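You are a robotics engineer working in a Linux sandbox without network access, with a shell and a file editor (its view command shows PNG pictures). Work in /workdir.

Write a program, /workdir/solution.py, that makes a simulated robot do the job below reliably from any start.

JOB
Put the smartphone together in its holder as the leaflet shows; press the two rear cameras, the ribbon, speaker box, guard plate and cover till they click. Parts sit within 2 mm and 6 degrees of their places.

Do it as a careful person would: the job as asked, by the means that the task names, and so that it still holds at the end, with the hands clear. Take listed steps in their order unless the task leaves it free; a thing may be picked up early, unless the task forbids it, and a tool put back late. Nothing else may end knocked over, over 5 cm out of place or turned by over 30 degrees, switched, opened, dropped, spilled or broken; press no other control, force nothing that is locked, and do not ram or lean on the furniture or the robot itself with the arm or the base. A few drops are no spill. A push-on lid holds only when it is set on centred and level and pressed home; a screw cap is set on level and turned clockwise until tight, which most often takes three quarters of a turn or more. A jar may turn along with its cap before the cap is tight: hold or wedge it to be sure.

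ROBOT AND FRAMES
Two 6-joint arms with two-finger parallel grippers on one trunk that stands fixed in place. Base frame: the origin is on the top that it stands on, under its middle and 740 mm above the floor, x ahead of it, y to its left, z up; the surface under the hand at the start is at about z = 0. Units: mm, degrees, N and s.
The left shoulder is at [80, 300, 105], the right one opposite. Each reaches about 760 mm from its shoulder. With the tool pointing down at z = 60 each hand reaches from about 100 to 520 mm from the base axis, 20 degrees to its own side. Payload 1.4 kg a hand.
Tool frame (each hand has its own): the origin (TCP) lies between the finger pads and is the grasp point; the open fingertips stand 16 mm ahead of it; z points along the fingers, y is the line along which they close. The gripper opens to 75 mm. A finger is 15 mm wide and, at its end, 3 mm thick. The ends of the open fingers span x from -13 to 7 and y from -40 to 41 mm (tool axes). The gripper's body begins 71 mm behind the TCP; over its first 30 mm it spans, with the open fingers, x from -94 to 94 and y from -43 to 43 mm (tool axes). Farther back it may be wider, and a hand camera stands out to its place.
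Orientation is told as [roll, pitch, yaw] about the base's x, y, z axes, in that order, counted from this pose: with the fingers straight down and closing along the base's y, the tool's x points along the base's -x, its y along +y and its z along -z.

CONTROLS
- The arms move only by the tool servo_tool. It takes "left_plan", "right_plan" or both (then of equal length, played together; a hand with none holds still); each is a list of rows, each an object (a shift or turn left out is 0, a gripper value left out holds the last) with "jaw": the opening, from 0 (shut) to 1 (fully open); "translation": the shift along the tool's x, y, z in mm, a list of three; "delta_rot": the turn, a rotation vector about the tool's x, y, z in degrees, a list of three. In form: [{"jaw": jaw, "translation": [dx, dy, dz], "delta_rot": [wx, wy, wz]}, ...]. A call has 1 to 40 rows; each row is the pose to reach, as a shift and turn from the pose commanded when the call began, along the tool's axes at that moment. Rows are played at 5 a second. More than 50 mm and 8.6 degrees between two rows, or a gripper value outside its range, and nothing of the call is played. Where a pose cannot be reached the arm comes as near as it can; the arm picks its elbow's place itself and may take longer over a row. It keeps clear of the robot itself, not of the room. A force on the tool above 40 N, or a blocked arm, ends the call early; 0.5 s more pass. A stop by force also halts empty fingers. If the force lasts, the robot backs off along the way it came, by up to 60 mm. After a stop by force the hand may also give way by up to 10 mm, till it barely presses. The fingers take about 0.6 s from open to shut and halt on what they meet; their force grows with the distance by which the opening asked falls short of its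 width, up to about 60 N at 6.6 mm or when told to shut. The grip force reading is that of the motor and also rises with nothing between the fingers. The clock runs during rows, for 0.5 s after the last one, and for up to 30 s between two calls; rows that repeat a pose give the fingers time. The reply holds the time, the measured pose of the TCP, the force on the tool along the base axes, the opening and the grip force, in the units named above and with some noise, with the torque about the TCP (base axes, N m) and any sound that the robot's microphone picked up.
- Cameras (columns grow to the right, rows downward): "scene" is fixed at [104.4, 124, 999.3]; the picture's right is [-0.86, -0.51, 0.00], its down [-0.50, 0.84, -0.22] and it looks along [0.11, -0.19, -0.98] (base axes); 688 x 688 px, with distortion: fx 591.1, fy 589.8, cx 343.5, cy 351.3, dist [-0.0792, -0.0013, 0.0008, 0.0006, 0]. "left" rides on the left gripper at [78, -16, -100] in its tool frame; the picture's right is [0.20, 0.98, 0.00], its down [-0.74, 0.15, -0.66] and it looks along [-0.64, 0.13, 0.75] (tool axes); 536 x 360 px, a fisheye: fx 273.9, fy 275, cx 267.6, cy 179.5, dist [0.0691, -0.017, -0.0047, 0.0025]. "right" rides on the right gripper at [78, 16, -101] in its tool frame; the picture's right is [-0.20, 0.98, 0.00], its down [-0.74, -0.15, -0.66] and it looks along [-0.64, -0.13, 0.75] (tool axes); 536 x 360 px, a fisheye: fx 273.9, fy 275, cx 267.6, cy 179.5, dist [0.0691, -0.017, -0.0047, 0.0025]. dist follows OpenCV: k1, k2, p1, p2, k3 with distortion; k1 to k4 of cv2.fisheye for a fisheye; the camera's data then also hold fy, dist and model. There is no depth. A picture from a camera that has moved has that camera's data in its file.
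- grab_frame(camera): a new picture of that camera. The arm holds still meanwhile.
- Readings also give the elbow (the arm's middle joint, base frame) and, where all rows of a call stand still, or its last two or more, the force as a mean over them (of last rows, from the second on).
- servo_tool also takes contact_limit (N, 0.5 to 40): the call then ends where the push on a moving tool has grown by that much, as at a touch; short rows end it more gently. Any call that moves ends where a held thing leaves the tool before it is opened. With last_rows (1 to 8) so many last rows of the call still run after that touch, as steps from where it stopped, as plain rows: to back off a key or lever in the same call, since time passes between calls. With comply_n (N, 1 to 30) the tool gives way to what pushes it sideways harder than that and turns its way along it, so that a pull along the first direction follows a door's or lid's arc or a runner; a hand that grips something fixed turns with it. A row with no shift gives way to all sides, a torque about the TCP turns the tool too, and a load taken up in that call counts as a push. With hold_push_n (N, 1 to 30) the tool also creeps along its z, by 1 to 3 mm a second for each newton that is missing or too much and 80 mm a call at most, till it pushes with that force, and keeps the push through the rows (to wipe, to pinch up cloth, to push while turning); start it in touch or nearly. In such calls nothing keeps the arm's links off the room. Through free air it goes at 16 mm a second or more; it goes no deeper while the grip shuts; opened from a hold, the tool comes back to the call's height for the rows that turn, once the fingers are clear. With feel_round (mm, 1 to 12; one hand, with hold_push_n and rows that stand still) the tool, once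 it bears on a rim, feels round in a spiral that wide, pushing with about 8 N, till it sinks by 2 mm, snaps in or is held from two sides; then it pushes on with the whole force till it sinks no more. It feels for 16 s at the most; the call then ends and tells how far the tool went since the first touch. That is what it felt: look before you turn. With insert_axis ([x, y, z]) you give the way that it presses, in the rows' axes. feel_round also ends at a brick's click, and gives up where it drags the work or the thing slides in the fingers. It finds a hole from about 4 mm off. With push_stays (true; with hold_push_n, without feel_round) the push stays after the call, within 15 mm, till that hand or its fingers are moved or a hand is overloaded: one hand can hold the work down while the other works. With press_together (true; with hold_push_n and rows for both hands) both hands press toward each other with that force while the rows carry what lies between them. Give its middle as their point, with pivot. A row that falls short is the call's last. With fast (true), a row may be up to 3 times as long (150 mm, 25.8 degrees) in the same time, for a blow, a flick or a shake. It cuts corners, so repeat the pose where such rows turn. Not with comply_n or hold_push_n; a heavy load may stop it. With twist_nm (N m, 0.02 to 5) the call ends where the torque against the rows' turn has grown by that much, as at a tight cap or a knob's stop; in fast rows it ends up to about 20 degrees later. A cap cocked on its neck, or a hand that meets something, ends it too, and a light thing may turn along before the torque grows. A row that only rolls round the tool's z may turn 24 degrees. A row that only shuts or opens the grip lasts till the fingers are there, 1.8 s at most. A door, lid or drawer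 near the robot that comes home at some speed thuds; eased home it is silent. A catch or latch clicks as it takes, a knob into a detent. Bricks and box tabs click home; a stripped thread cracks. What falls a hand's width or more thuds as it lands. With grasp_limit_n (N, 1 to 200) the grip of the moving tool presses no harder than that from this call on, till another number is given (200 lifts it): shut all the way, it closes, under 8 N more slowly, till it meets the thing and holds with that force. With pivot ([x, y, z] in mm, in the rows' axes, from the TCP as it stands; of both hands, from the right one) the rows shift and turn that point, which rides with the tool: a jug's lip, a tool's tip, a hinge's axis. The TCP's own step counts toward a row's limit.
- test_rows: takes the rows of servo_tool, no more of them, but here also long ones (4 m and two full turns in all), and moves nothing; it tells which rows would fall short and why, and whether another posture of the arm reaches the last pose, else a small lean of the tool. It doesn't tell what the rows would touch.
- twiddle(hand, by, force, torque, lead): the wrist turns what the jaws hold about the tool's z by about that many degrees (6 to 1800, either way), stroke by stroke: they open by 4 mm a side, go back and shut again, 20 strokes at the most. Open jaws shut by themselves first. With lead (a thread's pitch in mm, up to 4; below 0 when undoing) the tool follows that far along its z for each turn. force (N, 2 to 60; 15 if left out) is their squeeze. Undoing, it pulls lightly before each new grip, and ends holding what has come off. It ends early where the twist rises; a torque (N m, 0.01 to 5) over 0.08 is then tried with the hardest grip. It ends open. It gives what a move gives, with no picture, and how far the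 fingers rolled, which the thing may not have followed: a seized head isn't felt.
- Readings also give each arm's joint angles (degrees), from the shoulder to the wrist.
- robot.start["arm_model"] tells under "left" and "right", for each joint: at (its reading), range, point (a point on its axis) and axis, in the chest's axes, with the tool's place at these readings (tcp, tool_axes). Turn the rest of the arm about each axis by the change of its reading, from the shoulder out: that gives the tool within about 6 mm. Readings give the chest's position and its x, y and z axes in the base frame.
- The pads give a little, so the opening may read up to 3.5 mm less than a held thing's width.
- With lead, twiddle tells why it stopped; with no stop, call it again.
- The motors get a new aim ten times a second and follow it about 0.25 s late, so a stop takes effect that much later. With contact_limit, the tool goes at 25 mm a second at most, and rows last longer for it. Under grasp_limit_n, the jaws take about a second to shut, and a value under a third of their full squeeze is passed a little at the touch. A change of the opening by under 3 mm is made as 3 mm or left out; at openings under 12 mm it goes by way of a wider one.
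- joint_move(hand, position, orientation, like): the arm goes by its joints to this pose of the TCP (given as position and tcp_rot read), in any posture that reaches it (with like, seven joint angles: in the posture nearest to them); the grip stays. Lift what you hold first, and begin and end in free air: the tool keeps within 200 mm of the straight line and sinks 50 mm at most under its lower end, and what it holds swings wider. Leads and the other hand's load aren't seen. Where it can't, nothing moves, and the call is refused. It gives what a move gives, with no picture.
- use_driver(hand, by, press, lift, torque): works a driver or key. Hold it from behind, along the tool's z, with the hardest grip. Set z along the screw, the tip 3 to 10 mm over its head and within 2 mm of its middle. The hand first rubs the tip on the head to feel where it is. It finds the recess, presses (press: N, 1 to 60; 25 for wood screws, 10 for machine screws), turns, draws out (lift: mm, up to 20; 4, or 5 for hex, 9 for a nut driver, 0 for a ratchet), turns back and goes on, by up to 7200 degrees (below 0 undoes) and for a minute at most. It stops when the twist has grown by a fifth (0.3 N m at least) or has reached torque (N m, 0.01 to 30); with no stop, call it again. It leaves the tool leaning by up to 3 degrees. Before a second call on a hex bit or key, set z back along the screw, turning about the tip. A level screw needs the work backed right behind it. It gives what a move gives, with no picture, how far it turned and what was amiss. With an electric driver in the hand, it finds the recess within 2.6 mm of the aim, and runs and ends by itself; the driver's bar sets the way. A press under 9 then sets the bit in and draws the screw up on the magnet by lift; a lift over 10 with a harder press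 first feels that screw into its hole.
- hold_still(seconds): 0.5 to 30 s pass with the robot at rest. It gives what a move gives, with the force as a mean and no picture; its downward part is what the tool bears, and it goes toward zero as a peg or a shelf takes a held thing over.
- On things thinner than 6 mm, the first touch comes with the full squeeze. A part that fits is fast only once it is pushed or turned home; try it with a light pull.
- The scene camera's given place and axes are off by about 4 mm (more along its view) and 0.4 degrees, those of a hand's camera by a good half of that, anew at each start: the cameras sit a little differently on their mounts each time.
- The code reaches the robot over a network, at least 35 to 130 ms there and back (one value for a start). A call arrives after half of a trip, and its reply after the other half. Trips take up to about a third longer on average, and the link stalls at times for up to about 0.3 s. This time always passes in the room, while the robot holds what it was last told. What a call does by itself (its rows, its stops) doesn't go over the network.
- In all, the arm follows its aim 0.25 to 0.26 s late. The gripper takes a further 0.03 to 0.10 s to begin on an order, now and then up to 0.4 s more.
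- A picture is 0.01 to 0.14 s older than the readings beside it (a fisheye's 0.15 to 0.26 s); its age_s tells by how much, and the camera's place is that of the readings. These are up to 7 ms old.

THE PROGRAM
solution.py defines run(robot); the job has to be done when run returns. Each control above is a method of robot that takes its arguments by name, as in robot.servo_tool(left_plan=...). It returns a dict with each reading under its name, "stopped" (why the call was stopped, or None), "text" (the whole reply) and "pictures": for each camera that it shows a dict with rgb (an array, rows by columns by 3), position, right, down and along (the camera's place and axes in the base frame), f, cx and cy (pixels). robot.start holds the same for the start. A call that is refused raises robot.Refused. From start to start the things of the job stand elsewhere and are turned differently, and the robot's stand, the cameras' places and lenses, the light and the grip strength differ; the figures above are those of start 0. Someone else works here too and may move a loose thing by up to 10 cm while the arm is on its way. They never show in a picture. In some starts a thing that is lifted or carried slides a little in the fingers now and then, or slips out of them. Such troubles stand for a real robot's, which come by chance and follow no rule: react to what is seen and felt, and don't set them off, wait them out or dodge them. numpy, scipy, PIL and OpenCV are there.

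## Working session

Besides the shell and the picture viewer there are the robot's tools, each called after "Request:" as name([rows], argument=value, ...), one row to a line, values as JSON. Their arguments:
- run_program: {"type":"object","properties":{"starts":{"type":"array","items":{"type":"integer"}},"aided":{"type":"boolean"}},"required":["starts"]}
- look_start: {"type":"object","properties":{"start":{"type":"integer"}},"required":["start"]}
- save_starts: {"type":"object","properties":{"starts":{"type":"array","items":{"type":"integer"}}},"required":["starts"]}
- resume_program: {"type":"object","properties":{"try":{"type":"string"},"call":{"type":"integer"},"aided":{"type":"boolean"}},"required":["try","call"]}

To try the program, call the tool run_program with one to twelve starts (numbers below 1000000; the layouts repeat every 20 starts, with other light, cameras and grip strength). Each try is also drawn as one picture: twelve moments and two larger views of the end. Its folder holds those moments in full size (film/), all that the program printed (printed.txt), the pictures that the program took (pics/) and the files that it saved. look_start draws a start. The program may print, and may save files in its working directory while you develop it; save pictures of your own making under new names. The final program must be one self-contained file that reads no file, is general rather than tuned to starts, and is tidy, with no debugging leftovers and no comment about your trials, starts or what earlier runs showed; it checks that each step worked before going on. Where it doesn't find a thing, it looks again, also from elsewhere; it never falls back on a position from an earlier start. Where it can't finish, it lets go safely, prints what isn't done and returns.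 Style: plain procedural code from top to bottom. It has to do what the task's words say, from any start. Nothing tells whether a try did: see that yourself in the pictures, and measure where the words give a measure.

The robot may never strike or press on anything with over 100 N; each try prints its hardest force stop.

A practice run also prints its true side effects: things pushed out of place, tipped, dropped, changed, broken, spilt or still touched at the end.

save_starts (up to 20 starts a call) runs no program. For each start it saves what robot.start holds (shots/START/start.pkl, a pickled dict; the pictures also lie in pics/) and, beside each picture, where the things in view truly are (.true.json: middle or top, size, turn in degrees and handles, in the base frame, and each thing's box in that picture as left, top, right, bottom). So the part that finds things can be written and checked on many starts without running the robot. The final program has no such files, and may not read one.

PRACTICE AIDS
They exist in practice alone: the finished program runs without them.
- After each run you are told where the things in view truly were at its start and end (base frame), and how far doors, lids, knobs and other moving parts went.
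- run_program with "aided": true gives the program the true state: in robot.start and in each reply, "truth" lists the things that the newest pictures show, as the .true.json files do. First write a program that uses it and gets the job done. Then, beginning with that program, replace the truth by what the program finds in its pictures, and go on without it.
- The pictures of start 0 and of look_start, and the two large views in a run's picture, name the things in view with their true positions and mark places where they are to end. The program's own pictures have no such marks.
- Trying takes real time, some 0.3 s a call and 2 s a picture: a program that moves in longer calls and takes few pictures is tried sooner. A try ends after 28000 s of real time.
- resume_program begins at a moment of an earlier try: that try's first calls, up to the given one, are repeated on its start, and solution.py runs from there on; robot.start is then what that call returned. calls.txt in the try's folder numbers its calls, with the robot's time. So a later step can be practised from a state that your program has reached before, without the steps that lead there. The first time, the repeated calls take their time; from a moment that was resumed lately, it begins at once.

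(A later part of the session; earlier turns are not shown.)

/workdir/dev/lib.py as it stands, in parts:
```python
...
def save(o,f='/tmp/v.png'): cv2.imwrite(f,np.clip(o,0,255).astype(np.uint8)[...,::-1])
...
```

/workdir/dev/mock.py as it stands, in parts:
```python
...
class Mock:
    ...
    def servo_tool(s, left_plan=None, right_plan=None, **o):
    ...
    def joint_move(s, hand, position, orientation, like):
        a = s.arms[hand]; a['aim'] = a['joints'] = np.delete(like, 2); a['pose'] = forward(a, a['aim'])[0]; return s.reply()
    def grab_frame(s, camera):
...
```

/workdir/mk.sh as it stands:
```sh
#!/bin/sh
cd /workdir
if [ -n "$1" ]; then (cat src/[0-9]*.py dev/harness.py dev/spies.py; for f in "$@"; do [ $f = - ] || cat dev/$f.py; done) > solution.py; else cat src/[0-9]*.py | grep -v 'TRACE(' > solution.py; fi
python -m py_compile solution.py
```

View /tmp/v.png

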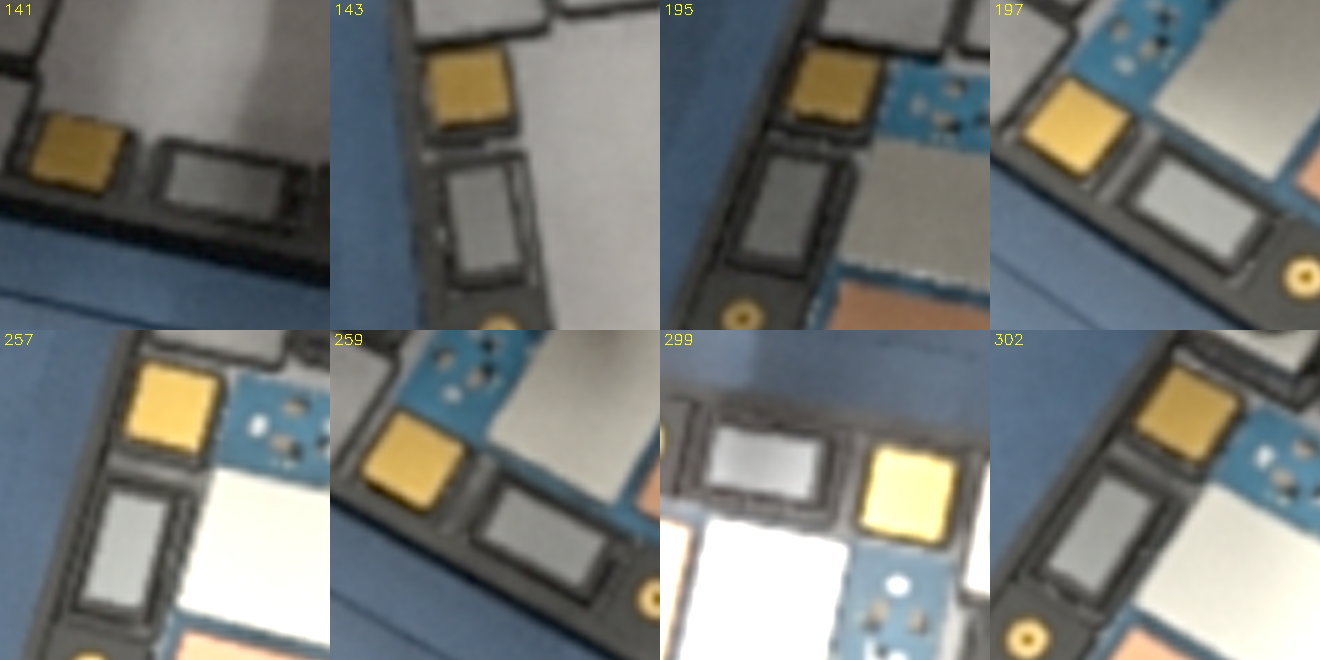

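```bash
cd /workdir && cp solution.py dev/final_037.py && cat > dev/p2c.py <<'E'
import sys,glob
run=sys.argv[1]; d=glob.glob(f'/workdir/runs/{run}*')[0]
calls=[int(l.split()[0]) for l in open(d+'/calls.txt') if 'grab_frame' in l]
pics=sorted(int(f.split('/')[-1].split('_')[0]) for f in glob.glob(d+'/pics/*.json')); pics=[p for p in pics if p]
print(len(calls),len(pics),{int(n):dict(zip(pics,calls)).get(int(n)) for n in sys.argv[2:]})
E
python dev/p2c.py 037_start718 102 104 106 108 143 455 462; python - <<'E'
import re,glob
import numpy as np
for part in ('coin motor','selfie camera','ear speaker','socket board','motherboard','pouch battery','finger reader'):
  rows=[]
  for d in sorted(glob.glob('/workdir/runs/03[0-6]_*')):
    try: s=open(d+'/trace.txt').read()
    except: continue
    for b in re.split(r'(?m)^(?=\[\d+\] ==)',s):
        if ('== '+part) in b.split('\n')[0]:
            for m in re.finditer(r'\[(\d+)\]   examined (\S+) (\S+) \[([^\]]*)\] TRUE tilt (\d+) z \[([^\]]*)\]',b):
                o=[float(x) for x in m[4].split()]
                if max(abs(o[0]),abs(o[1]))<2: rows.append((d[-12:],int(m[1]),o,int(m[5]),m[6]))
  flat_=[max(abs(r[2][0]),abs(r[2][1])) for r in rows if r[3]<1]
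  print(part,len(rows),'flat: max|xy| pct 50/90/100',np.percentile(flat_,[50,90,100]).round(2))
  for r in rows:
      if r[3]>=1: print('    ',r)
E
cat > solution.py <<'E'
def run(robot):
    for t in robot.grab_frame(camera='left')['truth']:
        if any(k in t['name'] for k in ('selfie', 'ear', 'coin', 'frame')): print(t)
E
```

```text
220 220 {102: None, 104: None, 106: 86, 108: 88, 143: 118, 455: 409, 462: 415}
coin motor 46 flat: max|xy| pct 50/90/100 [0.31 0.52 1.11]
selfie camera 46 flat: max|xy| pct 50/90/100 [0.29 0.51 0.81]
     ('036_start608', 76, [0.2, 0.53, 0.05, -0.08, -0.14, 7.74], 18, '11.0, 16.0')
ear speaker 41 flat: max|xy| pct 50/90/100 [0.22 0.37 0.52]
socket board 47 flat: max|xy| pct 50/90/100 [0.23 0.5  0.73]
     ('036_start601', 197, [0.21, 1.94, 0.14, 0.3, 0.07, 1.09], 4, '11.0, 18.0')
     ('036_start605', 134, [-1.3, 0.03, 1.81, 0.25, 6.93, -1.48], 8, '11.0, 18.0')
motherboard 42 flat: max|xy| pct 50/90/100 [0.23 0.45 0.7 ]
     ('036_start617', 190, [-1.35, 0.59, 2.23, 1.75, 6.39, -0.11], 6, '11.0, 18.0')
pouch battery 45 flat: max|xy| pct 50/90/100 [0.16 0.33 0.53]
     ('036_start600', 333, [1.85, -0.74, 3.46, 1.29, -4.67, -2.33], 3, '11.0, 19.0')
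finger reader 35 flat: max|xy| pct 50/90/100 [0.35 0.56 0.8 ]
```

Request:
resume_program(try="037_start718", call=118, aided=true)

```text
start 718: the program ran to its end; ended at 184 s after 1 calls; force stops 0; side effects: none; picture: runs/038_start718/film.png
truly, at the start (base frame, mm): ear speaker middle [230.0, 349.0, 13.0], turned -79.0 degrees; selfie camera middle [241.0, 295.0, 13.0], turned -79.0 degrees; coin motor middle [324.0, -226.0, 13.0], turned -82.0 degrees; motherboard middle [317.0, 353.0, 12.0], turned -79.0 degrees; socket board middle [226.0, -145.0, 13.0], turned -82.0 degrees; pouch battery middle [312.0, -143.0, 13.0], turned -82.0 degrees; finger reader middle [251.0, 241.0, 12.0], turned -79.0 degrees; large camera middle [169.0, 322.0, 15.0], turned -79.0 degrees; link ribbon middle [163.0, -196.0, 10.0], turned -82.0 degrees; speaker box middle [238.0, -224.0, 12.0], turned -82.0 degrees; guard plate middle [329.0, 273.0, 12.0], turned -79.0 degrees; rear cover middle [146.0, 89.0, 4.0], turned 130.0 degrees; small parts rest middle [255.0, 298.0, 6.0], turned -79.0 degrees; large parts rest middle [247.0, -184.0, 6.0], turned -82.0 degrees; green slim plug middle [395.0, 506.0, 4.0], turned -90.0 degrees; smartphone frame middle [293.0, 60.0, 12.0], turned -90.0 degrees
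truly, at the end (base frame, mm): ear speaker middle [286.0, 125.0, 13.0], turned -89.0 degrees; selfie camera middle [302.0, 124.0, 13.0], turned -90.0 degrees; coin motor middle [317.0, 2.0, 13.0], turned -82.0 degrees; motherboard middle [317.0, 353.0, 12.0], turned -79.0 degrees; socket board middle [226.0, -145.0, 13.0], turned -82.0 degrees; pouch battery middle [312.0, -143.0, 13.0], turned -82.0 degrees; finger reader middle [251.0, 241.0, 12.0], turned -79.0 degrees; large camera middle [169.0, 322.0, 15.0], turned -79.0 degrees; small camera middle [183.0, 248.0, 14.0], turned -79.0 degrees; link ribbon middle [163.0, -196.0, 10.0], turned -82.0 degrees; speaker box middle [238.0, -224.0, 12.0], turned -82.0 degrees; guard plate middle [329.0, 273.0, 12.0], turned -79.0 degrees; rear cover middle [146.0, 89.0, 4.0], turned 130.0 degrees; smartphone frame middle [293.0, 60.0, 12.0], turned -90.0 degrees; small parts rest middle [255.0, 298.0, 6.0], turned -79.0 degrees; smartphone leaflet middle [571.0, -8.0, 133.0], turned -89.0 degrees
{'name': 'ear speaker', 'centre': [286.0, 125.0, 13.0], 'size': [8.0, 14.0, 3.0], 'yaw': -89.0, 'tilt': 0, 'foot_top_z': [11.0, 14.0]}
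{'name': 'selfie camera', 'centre': [302.0, 124.0, 13.0], 'size': [8.0, 8.0, 3.0], 'yaw': -90.0, 'tilt': 0, 'foot_top_z': [11.0, 14.0]}
{'name': 'coin motor', 'centre': [317.0, 2.0, 13.0], 'size': [10.0, 10.0, 3.0], 'yaw': -82.0, 'tilt': 0, 'foot_top_z': [11.0, 14.0]}
{'name': 'rear cover', 'centre': [146.0, 89.0, 4.0], 'size': [147.0, 69.0, 9.0], 'yaw': 130.0, 'tilt': 0, 'foot_top_z': [0.0, 9.0]}
{'name': 'smartphone frame', 'centre': [293.0, 60.0, 12.0], 'size': [144.0, 66.0, 6.0], 'yaw': -90.0, 'tilt': 0, 'foot_top_z': [9.0, 15.0]}
```

```bash
cd /workdir && sed -n '405,424p' runs/037_start718/calls.txt | tr '\n' ';'; cat > solution.py <<'E'
def run(robot):
    def tell():
        for t in robot.grab_frame(camera='left')['truth']:
            if any(k in t['name'] for k in ('selfie', 'ear ', 'frame', 'guard', 'mother', 'ribbon', 'small camera', 'large camera')) and 'cover' not in t['name']: print(t['name'], t['centre'], t['yaw'], t['tilt'], t['foot_top_z'])
    def heard(r): print('--', r['left_position'], r['left_contact_force'], [l for l in r['text'].split('\n') if 'heard' in l or 'stop' in l])
    tell()
    for force in (12, 20, 28):
        heard(robot.servo_tool(left_plan=[{'translation': [0, 0, 0]}] * 15, hold_push_n=force))
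    heard(robot.servo_tool(left_plan=[{'translation': [0, 0, -10 * k]} for k in range(1, 8)]))
    tell()
E
```

```text
405 601.3 s servo_tool;406 602.4 s servo_tool;407 602.5 s grab_frame;408 606.4 s servo_tool;409 606.4 s grab_frame;410 609.0 s servo_tool;411 609.0 s grab_frame;412 612.4 s servo_tool;413 612.4 s grab_frame;414 615.4 s servo_tool;415 615.4 s grab_frame;416 617.4 s servo_tool;417 619.2 s servo_tool;418 620.9 s servo_tool;419 623.1 s servo_tool;420 628.4 s servo_tool;421 629.1 s joint_move;422 634.9 s servo_tool;423 634.9 s grab_frame;424 637.8 s servo_tool;
```

Request:
resume_program(try="037_start718", call=419, aided=true)

```text
start 718: the program ran to its end; ended at 636 s after 6 calls; force stops 0; side effects: none; picture: runs/039_start718/film.png
truly, at the start (base frame, mm): ear speaker middle [230.0, 349.0, 13.0], turned -79.0 degrees; selfie camera middle [241.0, 295.0, 13.0], turned -79.0 degrees; coin motor middle [324.0, -226.0, 13.0], turned -82.0 degrees; motherboard middle [317.0, 353.0, 12.0], turned -79.0 degrees; socket board middle [226.0, -145.0, 13.0], turned -82.0 degrees; pouch battery middle [312.0, -143.0, 13.0], turned -82.0 degrees; finger reader middle [251.0, 241.0, 12.0], turned -79.0 degrees; large camera middle [169.0, 322.0, 15.0], turned -79.0 degrees; link ribbon middle [163.0, -196.0, 10.0], turned -82.0 degrees; speaker box middle [238.0, -224.0, 12.0], turned -82.0 degrees; guard plate middle [329.0, 273.0, 12.0], turned -79.0 degrees; rear cover middle [146.0, 89.0, 4.0], turned 130.0 degrees; small parts rest middle [255.0, 298.0, 6.0], turned -79.0 degrees; large parts rest middle [247.0, -184.0, 6.0], turned -82.0 degrees; green slim plug middle [395.0, 506.0, 4.0], turned -90.0 degrees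; smartphone frame middle [293.0, 60.0, 12.0], turned -90.0 degrees
truly, at the end (base frame, mm): motherboard middle [294.0, 104.0, 13.0], turned -90.0 degrees; pouch battery middle [293.0, 51.0, 13.0], turned -90.0 degrees; finger reader middle [251.0, 241.0, 12.0], turned -79.0 degrees; large camera middle [317.0, 122.0, 15.0], turned -90.0 degrees; small camera middle [316.0, 108.0, 15.0], turned -90.0 degrees; link ribbon middle [273.0, 52.0, 15.0], turned -90.0 degrees; speaker box middle [238.0, -224.0, 12.0], turned -82.0 degrees; guard plate middle [285.0, 114.0, 16.0], turned -90.0 degrees; rear cover middle [146.0, 89.0, 4.0], turned 130.0 degrees; smartphone frame middle [293.0, 60.0, 12.0], turned -90.0 degrees; small parts rest middle [255.0, 298.0, 6.0], turned -79.0 degrees; large parts rest middle [247.0, -184.0, 6.0], turned -82.0 degrees; smartphone leaflet middle [571.0, -8.0, 133.0], turned -89.0 degrees; green slim plug middle [395.0, 506.0, 4.0], turned -90.0 degrees; green dock lead middle [290.0, 525.0, 2.0]
motherboard [293.0, 104.0, 13.0] -90.0 0 [11.0, 14.0]
large camera [316.0, 122.0, 15.0] -90.0 0 [11.0, 19.0]
small camera [316.0, 108.0, 15.0] -90.0 0 [11.0, 18.0]
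link ribbon [273.0, 52.0, 15.0] -90.0 0 [14.0, 16.0]
guard plate [285.0, 114.0, 16.0] -90.0 0 [15.0, 17.0]
smartphone frame [293.0, 60.0, 12.0] -90.0 0 [9.0, 15.0]
-- [288.4, 96.6, 33.9] [1.1, -3.6, 15.5] []
-- [288.7, 96.6, 32.9] [-1.3, -1.4, 21.0] []
-- [287.5, 97.3, 30.3] [-3.1, -0.6, 29.0] []
-- [285.6, 100.4, 49.0] [-2.5, 1.9, -3.4] []
motherboard [294.0, 104.0, 13.0] -90.0 0 [11.0, 14.0]
large camera [317.0, 122.0, 15.0] -90.0 0 [11.0, 19.0]
small camera [316.0, 108.0, 15.0] -90.0 0 [11.0, 18.0]
link ribbon [273.0, 52.0, 15.0] -90.0 0 [14.0, 16.0]
guard plate [285.0, 114.0, 16.0] -90.0 0 [15.0, 17.0]
smartphone frame [293.0, 60.0, 12.0] -90.0 0 [9.0, 15.0]
```

```bash
cd /workdir && tail -n 14 runs/037_start718/calls.txt | tr '\n' ';'; cat > solution.py <<'E'
def run(robot):
    def tell(camera='left'):
        for t in robot.grab_frame(camera=camera)['truth']:
            if any(k in t['name'] for k in ('selfie', 'ear ', 'frame', 'guard', 'mother', 'ribbon', 'camera', 'reader', 'speaker', 'coin', 'battery', 'socket')): print(t['name'], t['centre'], t['yaw'], t['tilt'], t['foot_top_z'])
    def heard(r): print('--', r['left_position'], r['left_contact_force'], [l for l in r['text'].split('\n') if 'heard' in l or 'stop' in l])
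    heard(robot.joint_move(hand='left', position=[270, 290, 130], orientation=[0, 0, 0]))
    for position, turn in (([290, 140, 70], [0, 0, -90]), ([240, 100, 60], [0, 0, 0]), ([293, 170, 50], [0, 0, -90])):
        heard(robot.joint_move(hand='left', position=position, orientation=turn))
        tell()
    heard(robot.joint_move(hand='left', position=[293, 88, 55], orientation=[0, 0, -90]))
    for force in (12, 12, 20, 28):
        heard(robot.servo_tool(left_plan=[{'translation': [0, 0, 0]}] * 15, hold_push_n=force))
    heard(robot.servo_tool(left_plan=[{'translation': [0, 0, -10 * k]} for k in range(1, 9)]))
    heard(robot.joint_move(hand='left', position=[290, 140, 70], orientation=[0, 0, -90]))
    tell()
E
```

```text
529 815.1 s grab_frame;530 817.2 s servo_tool;531 817.3 s grab_frame;532 820.4 s servo_tool;533 820.4 s grab_frame;534 823.3 s servo_tool;535 823.4 s grab_frame;536 825.3 s servo_tool;537 827.0 s servo_tool;538 828.8 s servo_tool;539 830.5 s servo_tool;540 832.7 s servo_tool;541 837.8 s servo_tool;542 838.6 s joint_move;
```

Request:
resume_program(try="037_start718", call=542, aided=true)

```text
start 718: the program ran to its end; ended at 863 s after 15 calls; force stops 0; side effects: none; picture: runs/040_start718/film.png
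truly, at the start (base frame, mm): ear speaker middle [230.0, 349.0, 13.0], turned -79.0 degrees; selfie camera middle [241.0, 295.0, 13.0], turned -79.0 degrees; coin motor middle [324.0, -226.0, 13.0], turned -82.0 degrees; motherboard middle [317.0, 353.0, 12.0], turned -79.0 degrees; socket board middle [226.0, -145.0, 13.0], turned -82.0 degrees; pouch battery middle [312.0, -143.0, 13.0], turned -82.0 degrees; finger reader middle [251.0, 241.0, 12.0], turned -79.0 degrees; large camera middle [169.0, 322.0, 15.0], turned -79.0 degrees; link ribbon middle [163.0, -196.0, 10.0], turned -82.0 degrees; speaker box middle [238.0, -224.0, 12.0], turned -82.0 degrees; guard plate middle [329.0, 273.0, 12.0], turned -79.0 degrees; rear cover middle [146.0, 89.0, 4.0], turned 130.0 degrees; small parts rest middle [255.0, 298.0, 6.0], turned -79.0 degrees; large parts rest middle [247.0, -184.0, 6.0], turned -82.0 degrees; green slim plug middle [395.0, 506.0, 4.0], turned -90.0 degrees; smartphone frame middle [293.0, 60.0, 12.0], turned -90.0 degrees
truly, at the end (base frame, mm): motherboard middle [294.0, 104.0, 13.0], turned -90.0 degrees; socket board middle [286.0, 2.0, 13.0], turned -90.0 degrees; pouch battery middle [293.0, 51.0, 13.0], turned -90.0 degrees; finger reader middle [293.0, 111.0, 17.0], turned -82.0 degrees; link ribbon middle [273.0, 52.0, 15.0], turned -90.0 degrees; guard plate middle [285.0, 114.0, 16.0], turned -90.0 degrees; rear cover middle [337.0, 71.0, 16.0], turned -87.0 degrees; smartphone frame middle [293.0, 60.0, 12.0], turned -90.0 degrees; small parts rest middle [255.0, 298.0, 6.0], turned -79.0 degrees; smartphone leaflet middle [571.0, -8.0, 133.0], turned -89.0 degrees; large parts rest middle [247.0, -184.0, 6.0], turned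 -82.0 degrees; green slim plug middle [395.0, 506.0, 4.0], turned -90.0 degrees; green dock lead middle [290.0, 525.0, 2.0]; green wide plug middle [394.0, 546.0, 4.0], turned -90.0 degrees
ra [316.0, 122.0, 15.0] -90.0 0 [11.0, 19.0]
small camera [316.0, 108.0, 15.0] -90.0 0 [11.0, 18.0]
link ribbon [273.0, 52.0, 15.0] -90.0 0 [14.0, 16.0]
speaker box [302.0, 2.0, 16.0] -91.0 0 [15.0, 17.0]
guard plate [285.0, 114.0, 16.0] -90.0 0 [15.0, 17.0]
rear cover [336.0, 71.0, 16.0] -87.0 15 [2.0, 30.0]
smartphone frame [293.0, 60.0, 12.0] -90.0 0 [9.0, 15.0]
-- [240.4, 101.8, 61.4] [3.0, -2.3, 1.5] []
motherboard [293.0, 104.0, 13.0] -90.0 0 [11.0, 14.0]
socket board [285.0, 2.0, 13.0] -90.0 0 [11.0, 14.0]
pouch battery [293.0, 51.0, 13.0] -90.0 0 [11.0, 16.0]
finger reader [292.0, 110.0, 17.0] -85.0 0 [16.0, 19.0]
large camera [316.0, 122.0, 15.0] -90.0 0 [11.0, 19.0]
small camera [316.0, 108.0, 15.0] -90.0 0 [11.0, 18.0]
link ribbon [273.0, 52.0, 15.0] -90.0 0 [14.0, 16.0]
speaker box [302.0, 2.0, 16.0] -91.0 0 [15.0, 17.0]
guard plate [285.0, 114.0, 16.0] -90.0 0 [15.0, 17.0]
rear cover [336.0, 71.0, 16.0] -87.0 15 [2.0, 30.0]
smartphone frame [293.0, 60.0, 12.0] -90.0 0 [9.0, 15.0]
-- [289.8, 168.7, 48.0] [4.6, -4.2, 1.4] []
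socket board [285.0, 2.0, 13.0] -90.0 0 [11.0, 14.0]
pouch battery [293.0, 51.0, 13.0] -90.0 0 [11.0, 16.0]
finger reader [292.0, 110.0, 17.0] -85.0 0 [16.0, 19.0]
large camera [316.0, 122.0, 15.0] -90.0 0 [11.0, 19.0]
small camera [316.0, 108.0, 15.0] -90.0 0 [11.0, 18.0]
link ribbon [273.0, 52.0, 15.0] -90.0 0 [14.0, 16.0]
speaker box [302.0, 2.0, 16.0] -91.0 0 [15.0, 17.0]
guard plate [285.0, 114.0, 16.0] -90.0 0 [15.0, 17.0]
rear cover [336.0, 71.0, 16.0] -87.0 15 [2.0, 30.0]
smartphone frame [293.0, 60.0, 12.0] -90.0 0 [9.0, 15.0]
-- [295.6, 86.4, 55.9] [-3.1, 3.7, -1.8] []
-- [294.3, 86.1, 33.0] [2.1, -3.6, 14.2] []
-- [294.4, 86.2, 33.0] [2.4, -3.5, 14.4] []
-- [294.3, 85.6, 32.1] [-0.8, -3.0, 21.4] []
-- [292.8, 87.0, 29.5] [-2.1, -3.3, 28.9] []
-- [292.5, 89.0, 55.5] [-2.4, 0.6, -2.2] []
-- [292.7, 137.9, 70.4] [2.9, -3.3, 1.0] []
motherboard [294.0, 104.0, 13.0] -90.0 0 [11.0, 14.0]
socket board [286.0, 2.0, 13.0] -90.0 0 [11.0, 14.0]
pouch battery [293.0, 51.0, 13.0] -90.0 0 [11.0, 16.0]
finger reader [293.0, 111.0, 17.0] -82.0 0 [16.0, 19.0]
large camera [317.0, 123.0, 15.0] -90.0 0 [11.0, 19.0]
small camera [316.0, 108.0, 15.0] -90.0 0 [11.0, 18.0]
link ribbon [273.0, 52.0, 15.0] -90.0 0 [14.0, 16.0]
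speaker box [303.0, 2.0, 16.0] -91.0 0 [15.0, 17.0]
guard plate [285.0, 114.0, 16.0] -90.0 0 [15.0, 17.0]
rear cover [337.0, 71.0, 16.0] -87.0 15 [2.0, 30.0]
smartphone frame [293.0, 60.0, 12.0] -90.0 0 [9.0, 15.0]
```

```bash
cd /workdir && ./mk.sh && diff solution.py dev/final_037.py && echo same; ls runs | tail -8; cat runs/040_start718/printed.txt | head -80; ls runs/040_start718 runs/040_start718/pics runs/040_start718/film
```

```text
same
037_start704
037_start705
037_start707
037_start712
037_start718
038_start718
039_start718
040_start718
-- [270.0, 290.5, 130.2] [-2.5, 0.4, -0.9] []
-- [286.0, 139.8, 73.7] [-1.8, -0.2, 0.3] []
motherboard [293.0, 104.0, 13.0] -90.0 0 [11.0, 14.0]
socket board [285.0, 2.0, 13.0] -90.0 0 [11.0, 14.0]
pouch battery [293.0, 51.0, 13.0] -90.0 0 [11.0, 16.0]
finger reader [292.0, 110.0, 17.0] -85.0 0 [16.0, 19.0]
large camera [316.0, 122.0, 15.0] -90.0 0 [11.0, 19.0]
small camera [316.0, 108.0, 15.0] -90.0 0 [11.0, 18.0]
link ribbon [273.0, 52.0, 15.0] -90.0 0 [14.0, 16.0]
speaker box [302.0, 2.0, 16.0] -91.0 0 [15.0, 17.0]
guard plate [285.0, 114.0, 16.0] -90.0 0 [15.0, 17.0]
rear cover [336.0, 71.0, 16.0] -87.0 15 [2.0, 30.0]
smartphone frame [293.0, 60.0, 12.0] -90.0 0 [9.0, 15.0]
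-- [240.4, 101.8, 61.4] [3.0, -2.3, 1.5] []
motherboard [293.0, 104.0, 13.0] -90.0 0 [11.0, 14.0]
socket board [285.0, 2.0, 13.0] -90.0 0 [11.0, 14.0]
pouch battery [293.0, 51.0, 13.0] -90.0 0 [11.0, 16.0]
finger reader [292.0, 110.0, 17.0] -85.0 0 [16.0, 19.0]
large camera [316.0, 122.0, 15.0] -90.0 0 [11.0, 19.0]
small camera [316.0, 108.0, 15.0] -90.0 0 [11.0, 18.0]
link ribbon [273.0, 52.0, 15.0] -90.0 0 [14.0, 16.0]
speaker box [302.0, 2.0, 16.0] -91.0 0 [15.0, 17.0]
guard plate [285.0, 114.0, 16.0] -90.0 0 [15.0, 17.0]
rear cover [336.0, 71.0, 16.0] -87.0 15 [2.0, 30.0]
smartphone frame [293.0, 60.0, 12.0] -90.0 0 [9.0, 15.0]
-- [289.8, 168.7, 48.0] [4.6, -4.2, 1.4] []
socket board [285.0, 2.0, 13.0] -90.0 0 [11.0, 14.0]
pouch battery [293.0, 51.0, 13.0] -90.0 0 [11.0, 16.0]
finger reader [292.0, 110.0, 17.0] -85.0 0 [16.0, 19.0]
large camera [316.0, 122.0, 15.0] -90.0 0 [11.0, 19.0]
small camera [316.0, 108.0, 15.0] -90.0 0 [11.0, 18.0]
link ribbon [273.0, 52.0, 15.0] -90.0 0 [14.0, 16.0]
speaker box [302.0, 2.0, 16.0] -91.0 0 [15.0, 17.0]
guard plate [285.0, 114.0, 16.0] -90.0 0 [15.0, 17.0]
rear cover [336.0, 71.0, 16.0] -87.0 15 [2.0, 30.0]
smartphone frame [293.0, 60.0, 12.0] -90.0 0 [9.0, 15.0]
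-- [295.6, 86.4, 55.9] [-3.1, 3.7, -1.8] []
-- [294.3, 86.1, 33.0] [2.1, -3.6, 14.2] []
-- [294.4, 86.2, 33.0] [2.4, -3.5, 14.4] []
-- [294.3, 85.6, 32.1] [-0.8, -3.0, 21.4] []
-- [292.8, 87.0, 29.5] [-2.1, -3.3, 28.9] []
-- [292.5, 89.0, 55.5] [-2.4, 0.6, -2.2] []
-- [292.7, 137.9, 70.4] [2.9, -3.3, 1.0] []
motherboard [294.0, 104.0, 13.0] -90.0 0 [11.0, 14.0]
socket board [286.0, 2.0, 13.0] -90.0 0 [11.0, 14.0]
pouch battery [293.0, 51.0, 13.0] -90.0 0 [11.0, 16.0]
finger reader [293.0, 111.0, 17.0] -82.0 0 [16.0, 19.0]
large camera [317.0, 123.0, 15.0] -90.0 0 [11.0, 19.0]
small camera [316.0, 108.0, 15.0] -90.0 0 [11.0, 18.0]
link ribbon [273.0, 52.0, 15.0] -90.0 0 [14.0, 16.0]
speaker box [303.0, 2.0, 16.0] -91.0 0 [15.0, 17.0]
guard plate [285.0, 114.0, 16.0] -90.0 0 [15.0, 17.0]
rear cover [337.0, 71.0, 16.0] -87.0 15 [2.0, 30.0]
smartphone frame [293.0, 60.0, 12.0] -90.0 0 [9.0, 15.0]
runs/040_start718:
calls.txt
film
film.png
pics
printed.txt
solution.py

runs/040_start718/film:
00_621s.png
01_655s.png
02_655s.png
03_693s.png
04_693s.png
05_739s.png
06_739s.png
07_784s.png
08_784s.png
09_826s.png
10_826s.png
11_863s.png

runs/040_start718/pics:
601_left.json
601_left.png
603_left.json
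603_left.png
605_left.json
605_left.png
613_left.json
613_left.png
```

```bash
cd /workdir && wc -l src/* && cat src/90_job*
```

```text
  137 src/10_geometry.py
  112 src/20_models.py
  237 src/30_vision.py
  169 src/40_arms.py
  125 src/50_moves.py
  171 src/60_seeing.py
  148 src/65_finding.py
   78 src/70_placing.py
  147 src/80_planning.py
  207 src/90_job.py
 1531 total
# ---------------------------------------------------------------- the job


def offset_of(arm, name):
    """Shift and turn of a part from its seat."""
    part = PARTS[name]
    return gap_to(inv(where(arm, part['base']) @ part['seat']) @ where(arm, name), np.eye(4))


def follow_held(arm):
    """Update the pose of the held part, which may ride up, tip or slide between the jaws, from the last picture."""
    name = held_by(arm)
    put(arm, name, arm['pose'] @ arm['grip']['taken'])
    pivot, tipping = where(arm, name) @ arm['grip']['point'], 1 if name == 'link ribbon' else 3
    T, share = track(arm, [arm['view']], name, 'holder', (0.2, 0.15, 1.0, 1, tipping, 0.5), 4, pivot)
    slid, slid_share = track(arm, [arm['view']], name, 'holder', (2.5, 0.15, 1.0, 1, 4, 1), 12, pivot)
    put(arm, name, slid if slid_share > max(share + 0.15, 0.5) else T)


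def pick(arm, name, grip):
    """Take a part from where it lies and lift it a little."""
    view, things = approach(arm, name, grip['tool'], grip['opening']), arm['things']
    if name in things:
        before = things[name]
        confirm(arm, [view], name, (1, 1, 0.01, 0.01, 0.01, 3), 6)
        # A small part's own outline tells its place less exactly than that of the whole rest does.
        if name in ROUND and np.linalg.norm(gap_to(things[name][1], before[1])[:2]) < 0.7:
            things[name] = before
    if grip['touch']:
        touch_down(arm, name, raised(grip['tool'], -0.7), 1.2)
    else:
        across = 0.25 if grip['width'] < 15 else 0.6
        bring(arm, name, grip['tool'], np.array((across, 1.0) if grip['key'][1] % 180 else (1.0, across)), (5, 5), 0.5)
    play(arm, [arm['aim' if grip['touch'] else 'joints']] * 8, grip['width'] - 2.5, grasp_limit_n=15)
    for _ in range(5):
        if arm['gap'] > grip['width'] - 2.2 and arm['squeeze'] < 7:
            order(arm, 'hold_still', seconds=1.5)
    TRACE('  grasp gap', arm['gap'], arm['squeeze'], (look(arm) and truth(name)) if 'truth' in LAST else '')
    if not gripping(arm, grip['width']):
        jaws(arm, grip['opening'])
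        raise Gone(name)
    # The jaws centre the part between them and turn it square.
    error = gap_to(inv(arm['pose']) @ where(arm, name) @ grip['tool'], np.eye(4))
    arm['grip'] = {**grip, 'from': arm['pose'], 'taken': pose(error[:3] * (1, 0, 1), error[3:] * (0, 1, 0)) @ inv(grip['tool'])}
    things[name] = arm['side'], arm['grip']['taken']
    rise(arm, 14)


def pick_cover(arm, grip, base, seat):
    """Once held, the cover hides most of the holder, so that is sighted beforehand from where the cover will go."""
    hover(arm, base, seat @ grip['tool'], FULL_GAP)
    holder = where(arm, 'holder')
    pick(arm, 'rear cover', grip)
    put(arm, 'holder', holder)


def place(arm, name, base, seat):
    """Bring the held part to just over the pose `seat` on `base` and let it go."""
    width, size = arm['grip']['width'], abs(SHAPES[name]['points'] - arm['grip']['tool'][:3, 3]).max(0)[:2]
    approach(arm, base, seat @ inv(arm['things'][name][1]))
    follow_held(arm)
    for _ in range(3):
        tool = seat @ inv(arm['things'][name][1])
        target = raised(tool, drop_height(arm, name, base, tool, width))
        bring(arm, base, target, 3 if base == 'holder' else 0.5 if max(size) > 60 else 0.3, size, 0.6)
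        follow_held(arm)
        if np.linalg.norm(gap_to(tool @ arm['things'][name][1], seat)[:2]) < 0.8:
            break
    jaws(arm, min(width + 4, FULL_GAP), 4)
    arm['things'][name] = base, raised(seat, 1.3 if base != 'holder' and PARTS[name]['spot'] else 0)


def check(arm, name):
    """Draw the hand back from a part and see how it lies."""
    rise(arm, 12)
    jaws(arm, FULL_GAP)
    examine(arm, name, (1, 1, 0.25 if PARTS[name]['spot'] else 0.1, 0.5, 0.5, 3))


def press(arms, name):
    """Press on a part with the shut fingertips, harder and harder, until it clicks."""
    arm, tool = best_press(arms, name, PARTS[name]['spot'])
    clear_way(arms, arm)
    approach(arm, name, raised(tool, -4), 0)
    touch_down(arm, name, tool, 1.5)
    rest, clicks = arm['joints'], arm['clicks']
    for force in (10, 16, 22, 28, 34):
        ease(arm, rest + lean(arm, (0, 0, -force)))
        if arm['clicks'] > clicks:
            break
    ease(arm, rest)
    if arm['clicks'] > clicks:
        put(arm, name, where(arm, name) @ pose((0, 0, -offset_of(arm, name)[2])))
        rise(arm, 12)
    else:
        check(arm, name)


def nudge(arms, name):
    """Set a finger on a part that lies beside its seat or has caught on its rim, and draw it in."""
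    offset = offset_of(arms[0], name)
    top = 50 - height_over([(SHAPES[name], np.eye(4))], np.array([(x, y, 50.0) for x in (-2, 0, 2) for y in (-2, 0, 2)])).min()
    arm, tool = best_press(arms, name, (0, 0, top))
    clear_way(arms, arm)
    approach(arm, name, raised(tool, -4), 0)
    touch_down(arm, name, tool, 1.5)
    distance, rest, start = np.linalg.norm(offset[:2]), arm['joints'], apply(arm['pose'], (0, 0, TIP))
    way = -where(arm, 'frame')[:3, :3] @ np.r_[offset[:2], 0] / max(distance, 0.3)
    twist = np.clip(offset[5], -8, 8) * np.sign(forward(arm, rest)[1][5, 5])
    ease(arm, rest + lean(arm, (0, 0, -1.5)))
    ease(arm, rest + lean(arm, 3 * way - (0, 0, 1.5)) - np.r_[np.zeros(5), twist], 8)
    ease(arm, arm['joints'])
    moved = apply(arm['pose'], (0, 0, TIP))[:2] - start[:2]
    if distance > np.linalg.norm(moved) + 2:
        put(arm, name, flat(*moved) @ where(arm, name))
    else:
        seat = where(arm, PARTS[name]['base']) @ PARTS[name]['seat']
        put(arm, name, seat @ pose(offset[:3] * (0.3, 0.3, bool(PARTS[name]['spot']))))
    check(arm, name)


def install(arms, name):
    """Bring a part from wherever it lies to its seat, and press it home if it must click. True once that is so."""
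    part, things, clicks = PARTS[name], arms[0]['things'], sum(arm['clicks'] for arm in arms)
    size, missing, tried, nudges, presses = abs(SHAPES[name]['points']).max(0)[:2], [], [], 0, 0
    for _ in range(24):
        try:
            while missing:
                if not find(arms, missing[-1]):
                    return False
                missing.pop()
            offset = offset_of(arms[0], name)[[0, 1, 5]] if lineage(arms[0], name)[-1] == 'holder' else np.full(3, np.inf)
            off = max(stray(offset, size), abs(offset[2]) / 6)
            clicked_home = sum(arm['clicks'] for arm in arms) > clicks and off < 3
            if clicked_home if part['spot'] else off < (1.1 if nudges else 0.8):
                things[name] = part['base'], inv(where(arms[0], part['base'])) @ where(arms[0], name)
                return True
            if part['spot'] and off < 1.5 and presses <= nudges:
                press(arms, name)
                presses += 1
            elif off < 3 and nudges < 2 or off < np.inf and nudges < 6 and not takings(arms, name, tried):
                nudges += 1
                nudge(arms, name)
            else:
                way = plan(arms, name, tried)
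                if way is None:
                    raise Gone(name)
                arm, grip, base, seat = way
                tried.append((arm['side'], grip['key']))
                clear_way(arms, arm)
                if name == 'rear cover' and not held_by(arm):
                    pick_cover(arm, grip, base, seat)
                elif not held_by(arm):
                    pick(arm, name, grip)
                place(arm, name, base, seat)
                nudges = presses = 0
                check(arm, name)
        except (Gone, Mishap) as trouble:
            if isinstance(trouble, Gone):
                print(f'Looking for the {trouble} again.')
                lose(arms, trouble.args[0])
                missing.append(trouble.args[0])
            else:
                print(f'Trying the {name} again: {trouble}')
            for arm in arms:
                back_off(arm)
    return False


def survey(arms):
    """Find the hand cameras' places on the hands, and the stations on the table. True if all were found."""
    for _ in range(3):
        try:
            for arm in arms:
                park(arm)
                if find_fingers(arm, look(arm)['lens']) < 0.6:
                    find_fingers(arm, arm['robot'].start['pictures'][arm['side']])
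            if all(station in arms[0]['sees'] or find(arms, station) for station in STATIONS):
                return True
        except Mishap:
            for arm in arms:
                back_off(arm)
    return False


def stand_down(arm):
    """Put back a part that the hand still holds, and draw the hand away."""
    for _ in range(3):
        try:
            if held_by(arm):
                settle(arm, raised(arm['grip']['from'], 2))
                jaws(arm, arm['grip']['opening'])
                del arm['things'][held_by(arm)]
            return park(arm)
        except (Gone, Mishap):
            back_off(arm)


def run(robot):
    things, to_do = first_things(), list(PARTS)
    arms = [make_arm(robot, side, things) for side in ('left', 'right')]
    if survey(arms):
        while to_do and install(arms, to_do[0]):
            to_do.pop(0)
    for arm in arms:
        stand_down(arm)
    print('Not in place: ' + ', '.join(to_do) if to_do else 'The phone is put together.')
```

```bash
cd /workdir && cat runs/040_start718/solution.py | tail -70; tail -30 runs/040_start718/calls.txt | cut -c1-200; tail -14 runs/037_start718/calls.txt | cut -c1-250
```

```text
def run(robot):
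    def tell(camera='left'):
        for t in robot.grab_frame(camera=camera)['truth']:
            if any(k in t['name'] for k in ('selfie', 'ear ', 'frame', 'guard', 'mother', 'ribbon', 'camera', 'reader', 'speaker', 'coin', 'battery', 'socket')): print(t['name'], t['centre'], t['yaw'], t['tilt'], t['foot_top_z'])
    def heard(r): print('--', r['left_position'], r['left_contact_force'], [l for l in r['text'].split('\n') if 'heard' in l or 'stop' in l])
    heard(robot.joint_move(hand='left', position=[270, 290, 130], orientation=[0, 0, 0]))
    for position, turn in (([290, 140, 70], [0, 0, -90]), ([240, 100, 60], [0, 0, 0]), ([293, 170, 50], [0, 0, -90])):
        heard(robot.joint_move(hand='left', position=position, orientation=turn))
        tell()
    heard(robot.joint_move(hand='left', position=[293, 88, 55], orientation=[0, 0, -90]))
    for force in (12, 12, 20, 28):
        heard(robot.servo_tool(left_plan=[{'translation': [0, 0, 0]}] * 15, hold_push_n=force))
    heard(robot.servo_tool(left_plan=[{'translation': [0, 0, -10 * k]} for k in range(1, 9)]))
    heard(robot.joint_move(hand='left', position=[290, 140, 70], orientation=[0, 0, -90]))
    tell()
528 816.4 s servo_tool
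529 816.4 s grab_frame
530 818.6 s servo_tool
531 818.6 s grab_frame
532 821.5 s servo_tool
533 821.6 s grab_frame
534 824.5 s servo_tool
535 824.5 s grab_frame
536 826.4 s servo_tool
537 828.2 s servo_tool
538 829.9 s servo_tool
539 831.7 s servo_tool
540 833.8 s servo_tool
541 839.0 s servo_tool
542 839.8 s joint_move
543 841.2 s joint_move
544 842.4 s joint_move
545 842.4 s grab_frame
546 843.7 s joint_move
547 843.8 s grab_frame
548 845.1 s joint_move
549 845.1 s grab_frame
550 846.0 s joint_move
551 849.6 s servo_tool
552 853.1 s servo_tool
553 856.7 s servo_tool
554 860.2 s servo_tool
555 862.4 s servo_tool
556 863.3 s joint_move
557 863.3 s grab_frame
529 815.1 s grab_frame
530 817.2 s servo_tool
531 817.3 s grab_frame
532 820.4 s servo_tool
533 820.4 s grab_frame
534 823.3 s servo_tool
535 823.4 s grab_frame
536 825.3 s servo_tool
537 827.0 s servo_tool
538 828.8 s servo_tool
539 830.5 s servo_tool
540 832.7 s servo_tool
541 837.8 s servo_tool
542 838.6 s joint_move
```

View /workdir/runs/037_start718/film/11_839s.png

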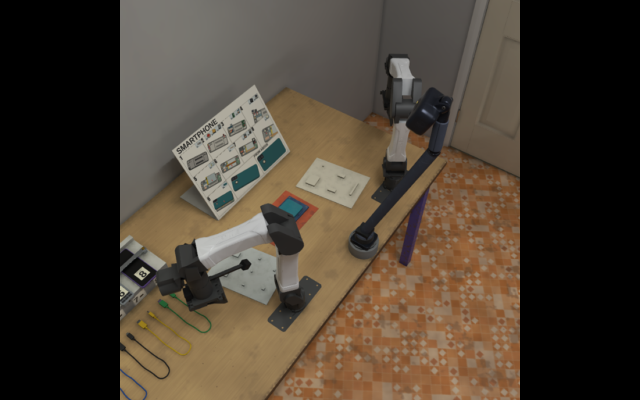

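View /workdir/runs/040_start718/film.png

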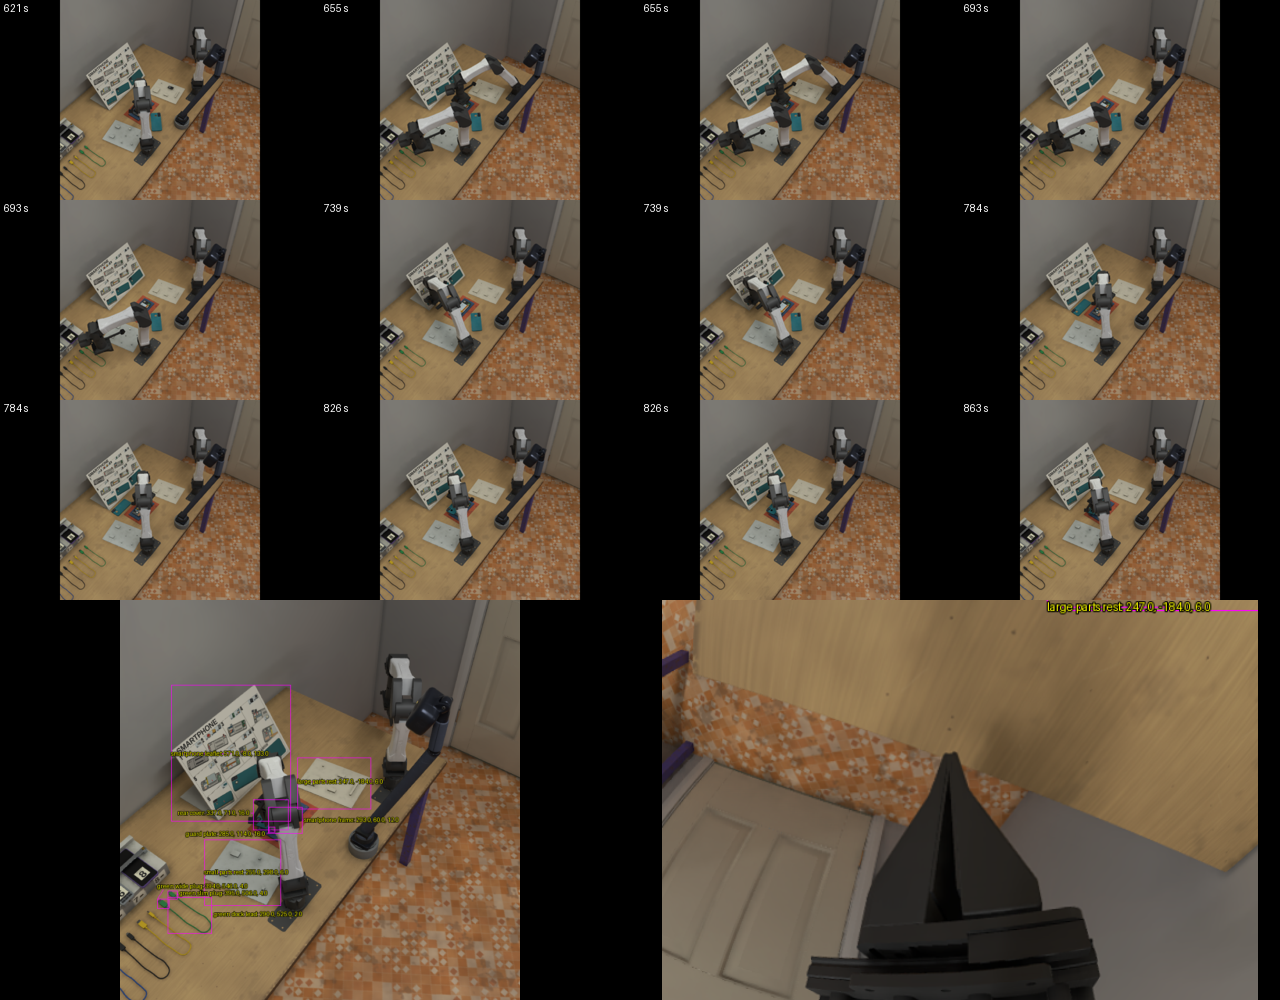

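```bash
cd /workdir && ls runs/037_start718/pics | tail -24; python - <<'E'
from PIL import Image
import glob
fs=sorted(glob.glob('runs/037_start718/pics/*_left.png'))[-9:]
W=Image.new('RGB',(536*3,360*3))
for i,f in enumerate(fs): W.paste(Image.open(f),(536*(i%3),360*(i//3)))
W.save('/tmp/a.png'); print(fs)
fs=sorted(glob.glob('runs/040_start718/pics/*_left.png'))
W=Image.new('RGB',(536*2,360*2))
for i,f in enumerate(fs): W.paste(Image.open(f),(536*(i%2),360*(i//2)))
W.save('/tmp/b.png')
E
```

```text
560_left.json
560_left.png
562_left.json
562_left.png
565_left.json
565_left.png
569_left.json
569_left.png
571_left.json
571_left.png
573_left.json
573_left.png
575_left.json
575_left.png
579_left.json
579_left.png
581_left.json
581_left.png
583_left.json
583_left.png
585_left.json
585_left.png
587_left.json
587_left.png
['runs/037_start718/pics/569_left.png', 'runs/037_start718/pics/571_left.png', 'runs/037_start718/pics/573_left.png', 'runs/037_start718/pics/575_left.png', 'runs/037_start718/pics/579_left.png', 'runs/037_start718/pics/581_left.png', 'runs/037_start718/pics/583_left.png', 'runs/037_start718/pics/585_left.png', 'runs/037_start718/pics/587_left.png']
```

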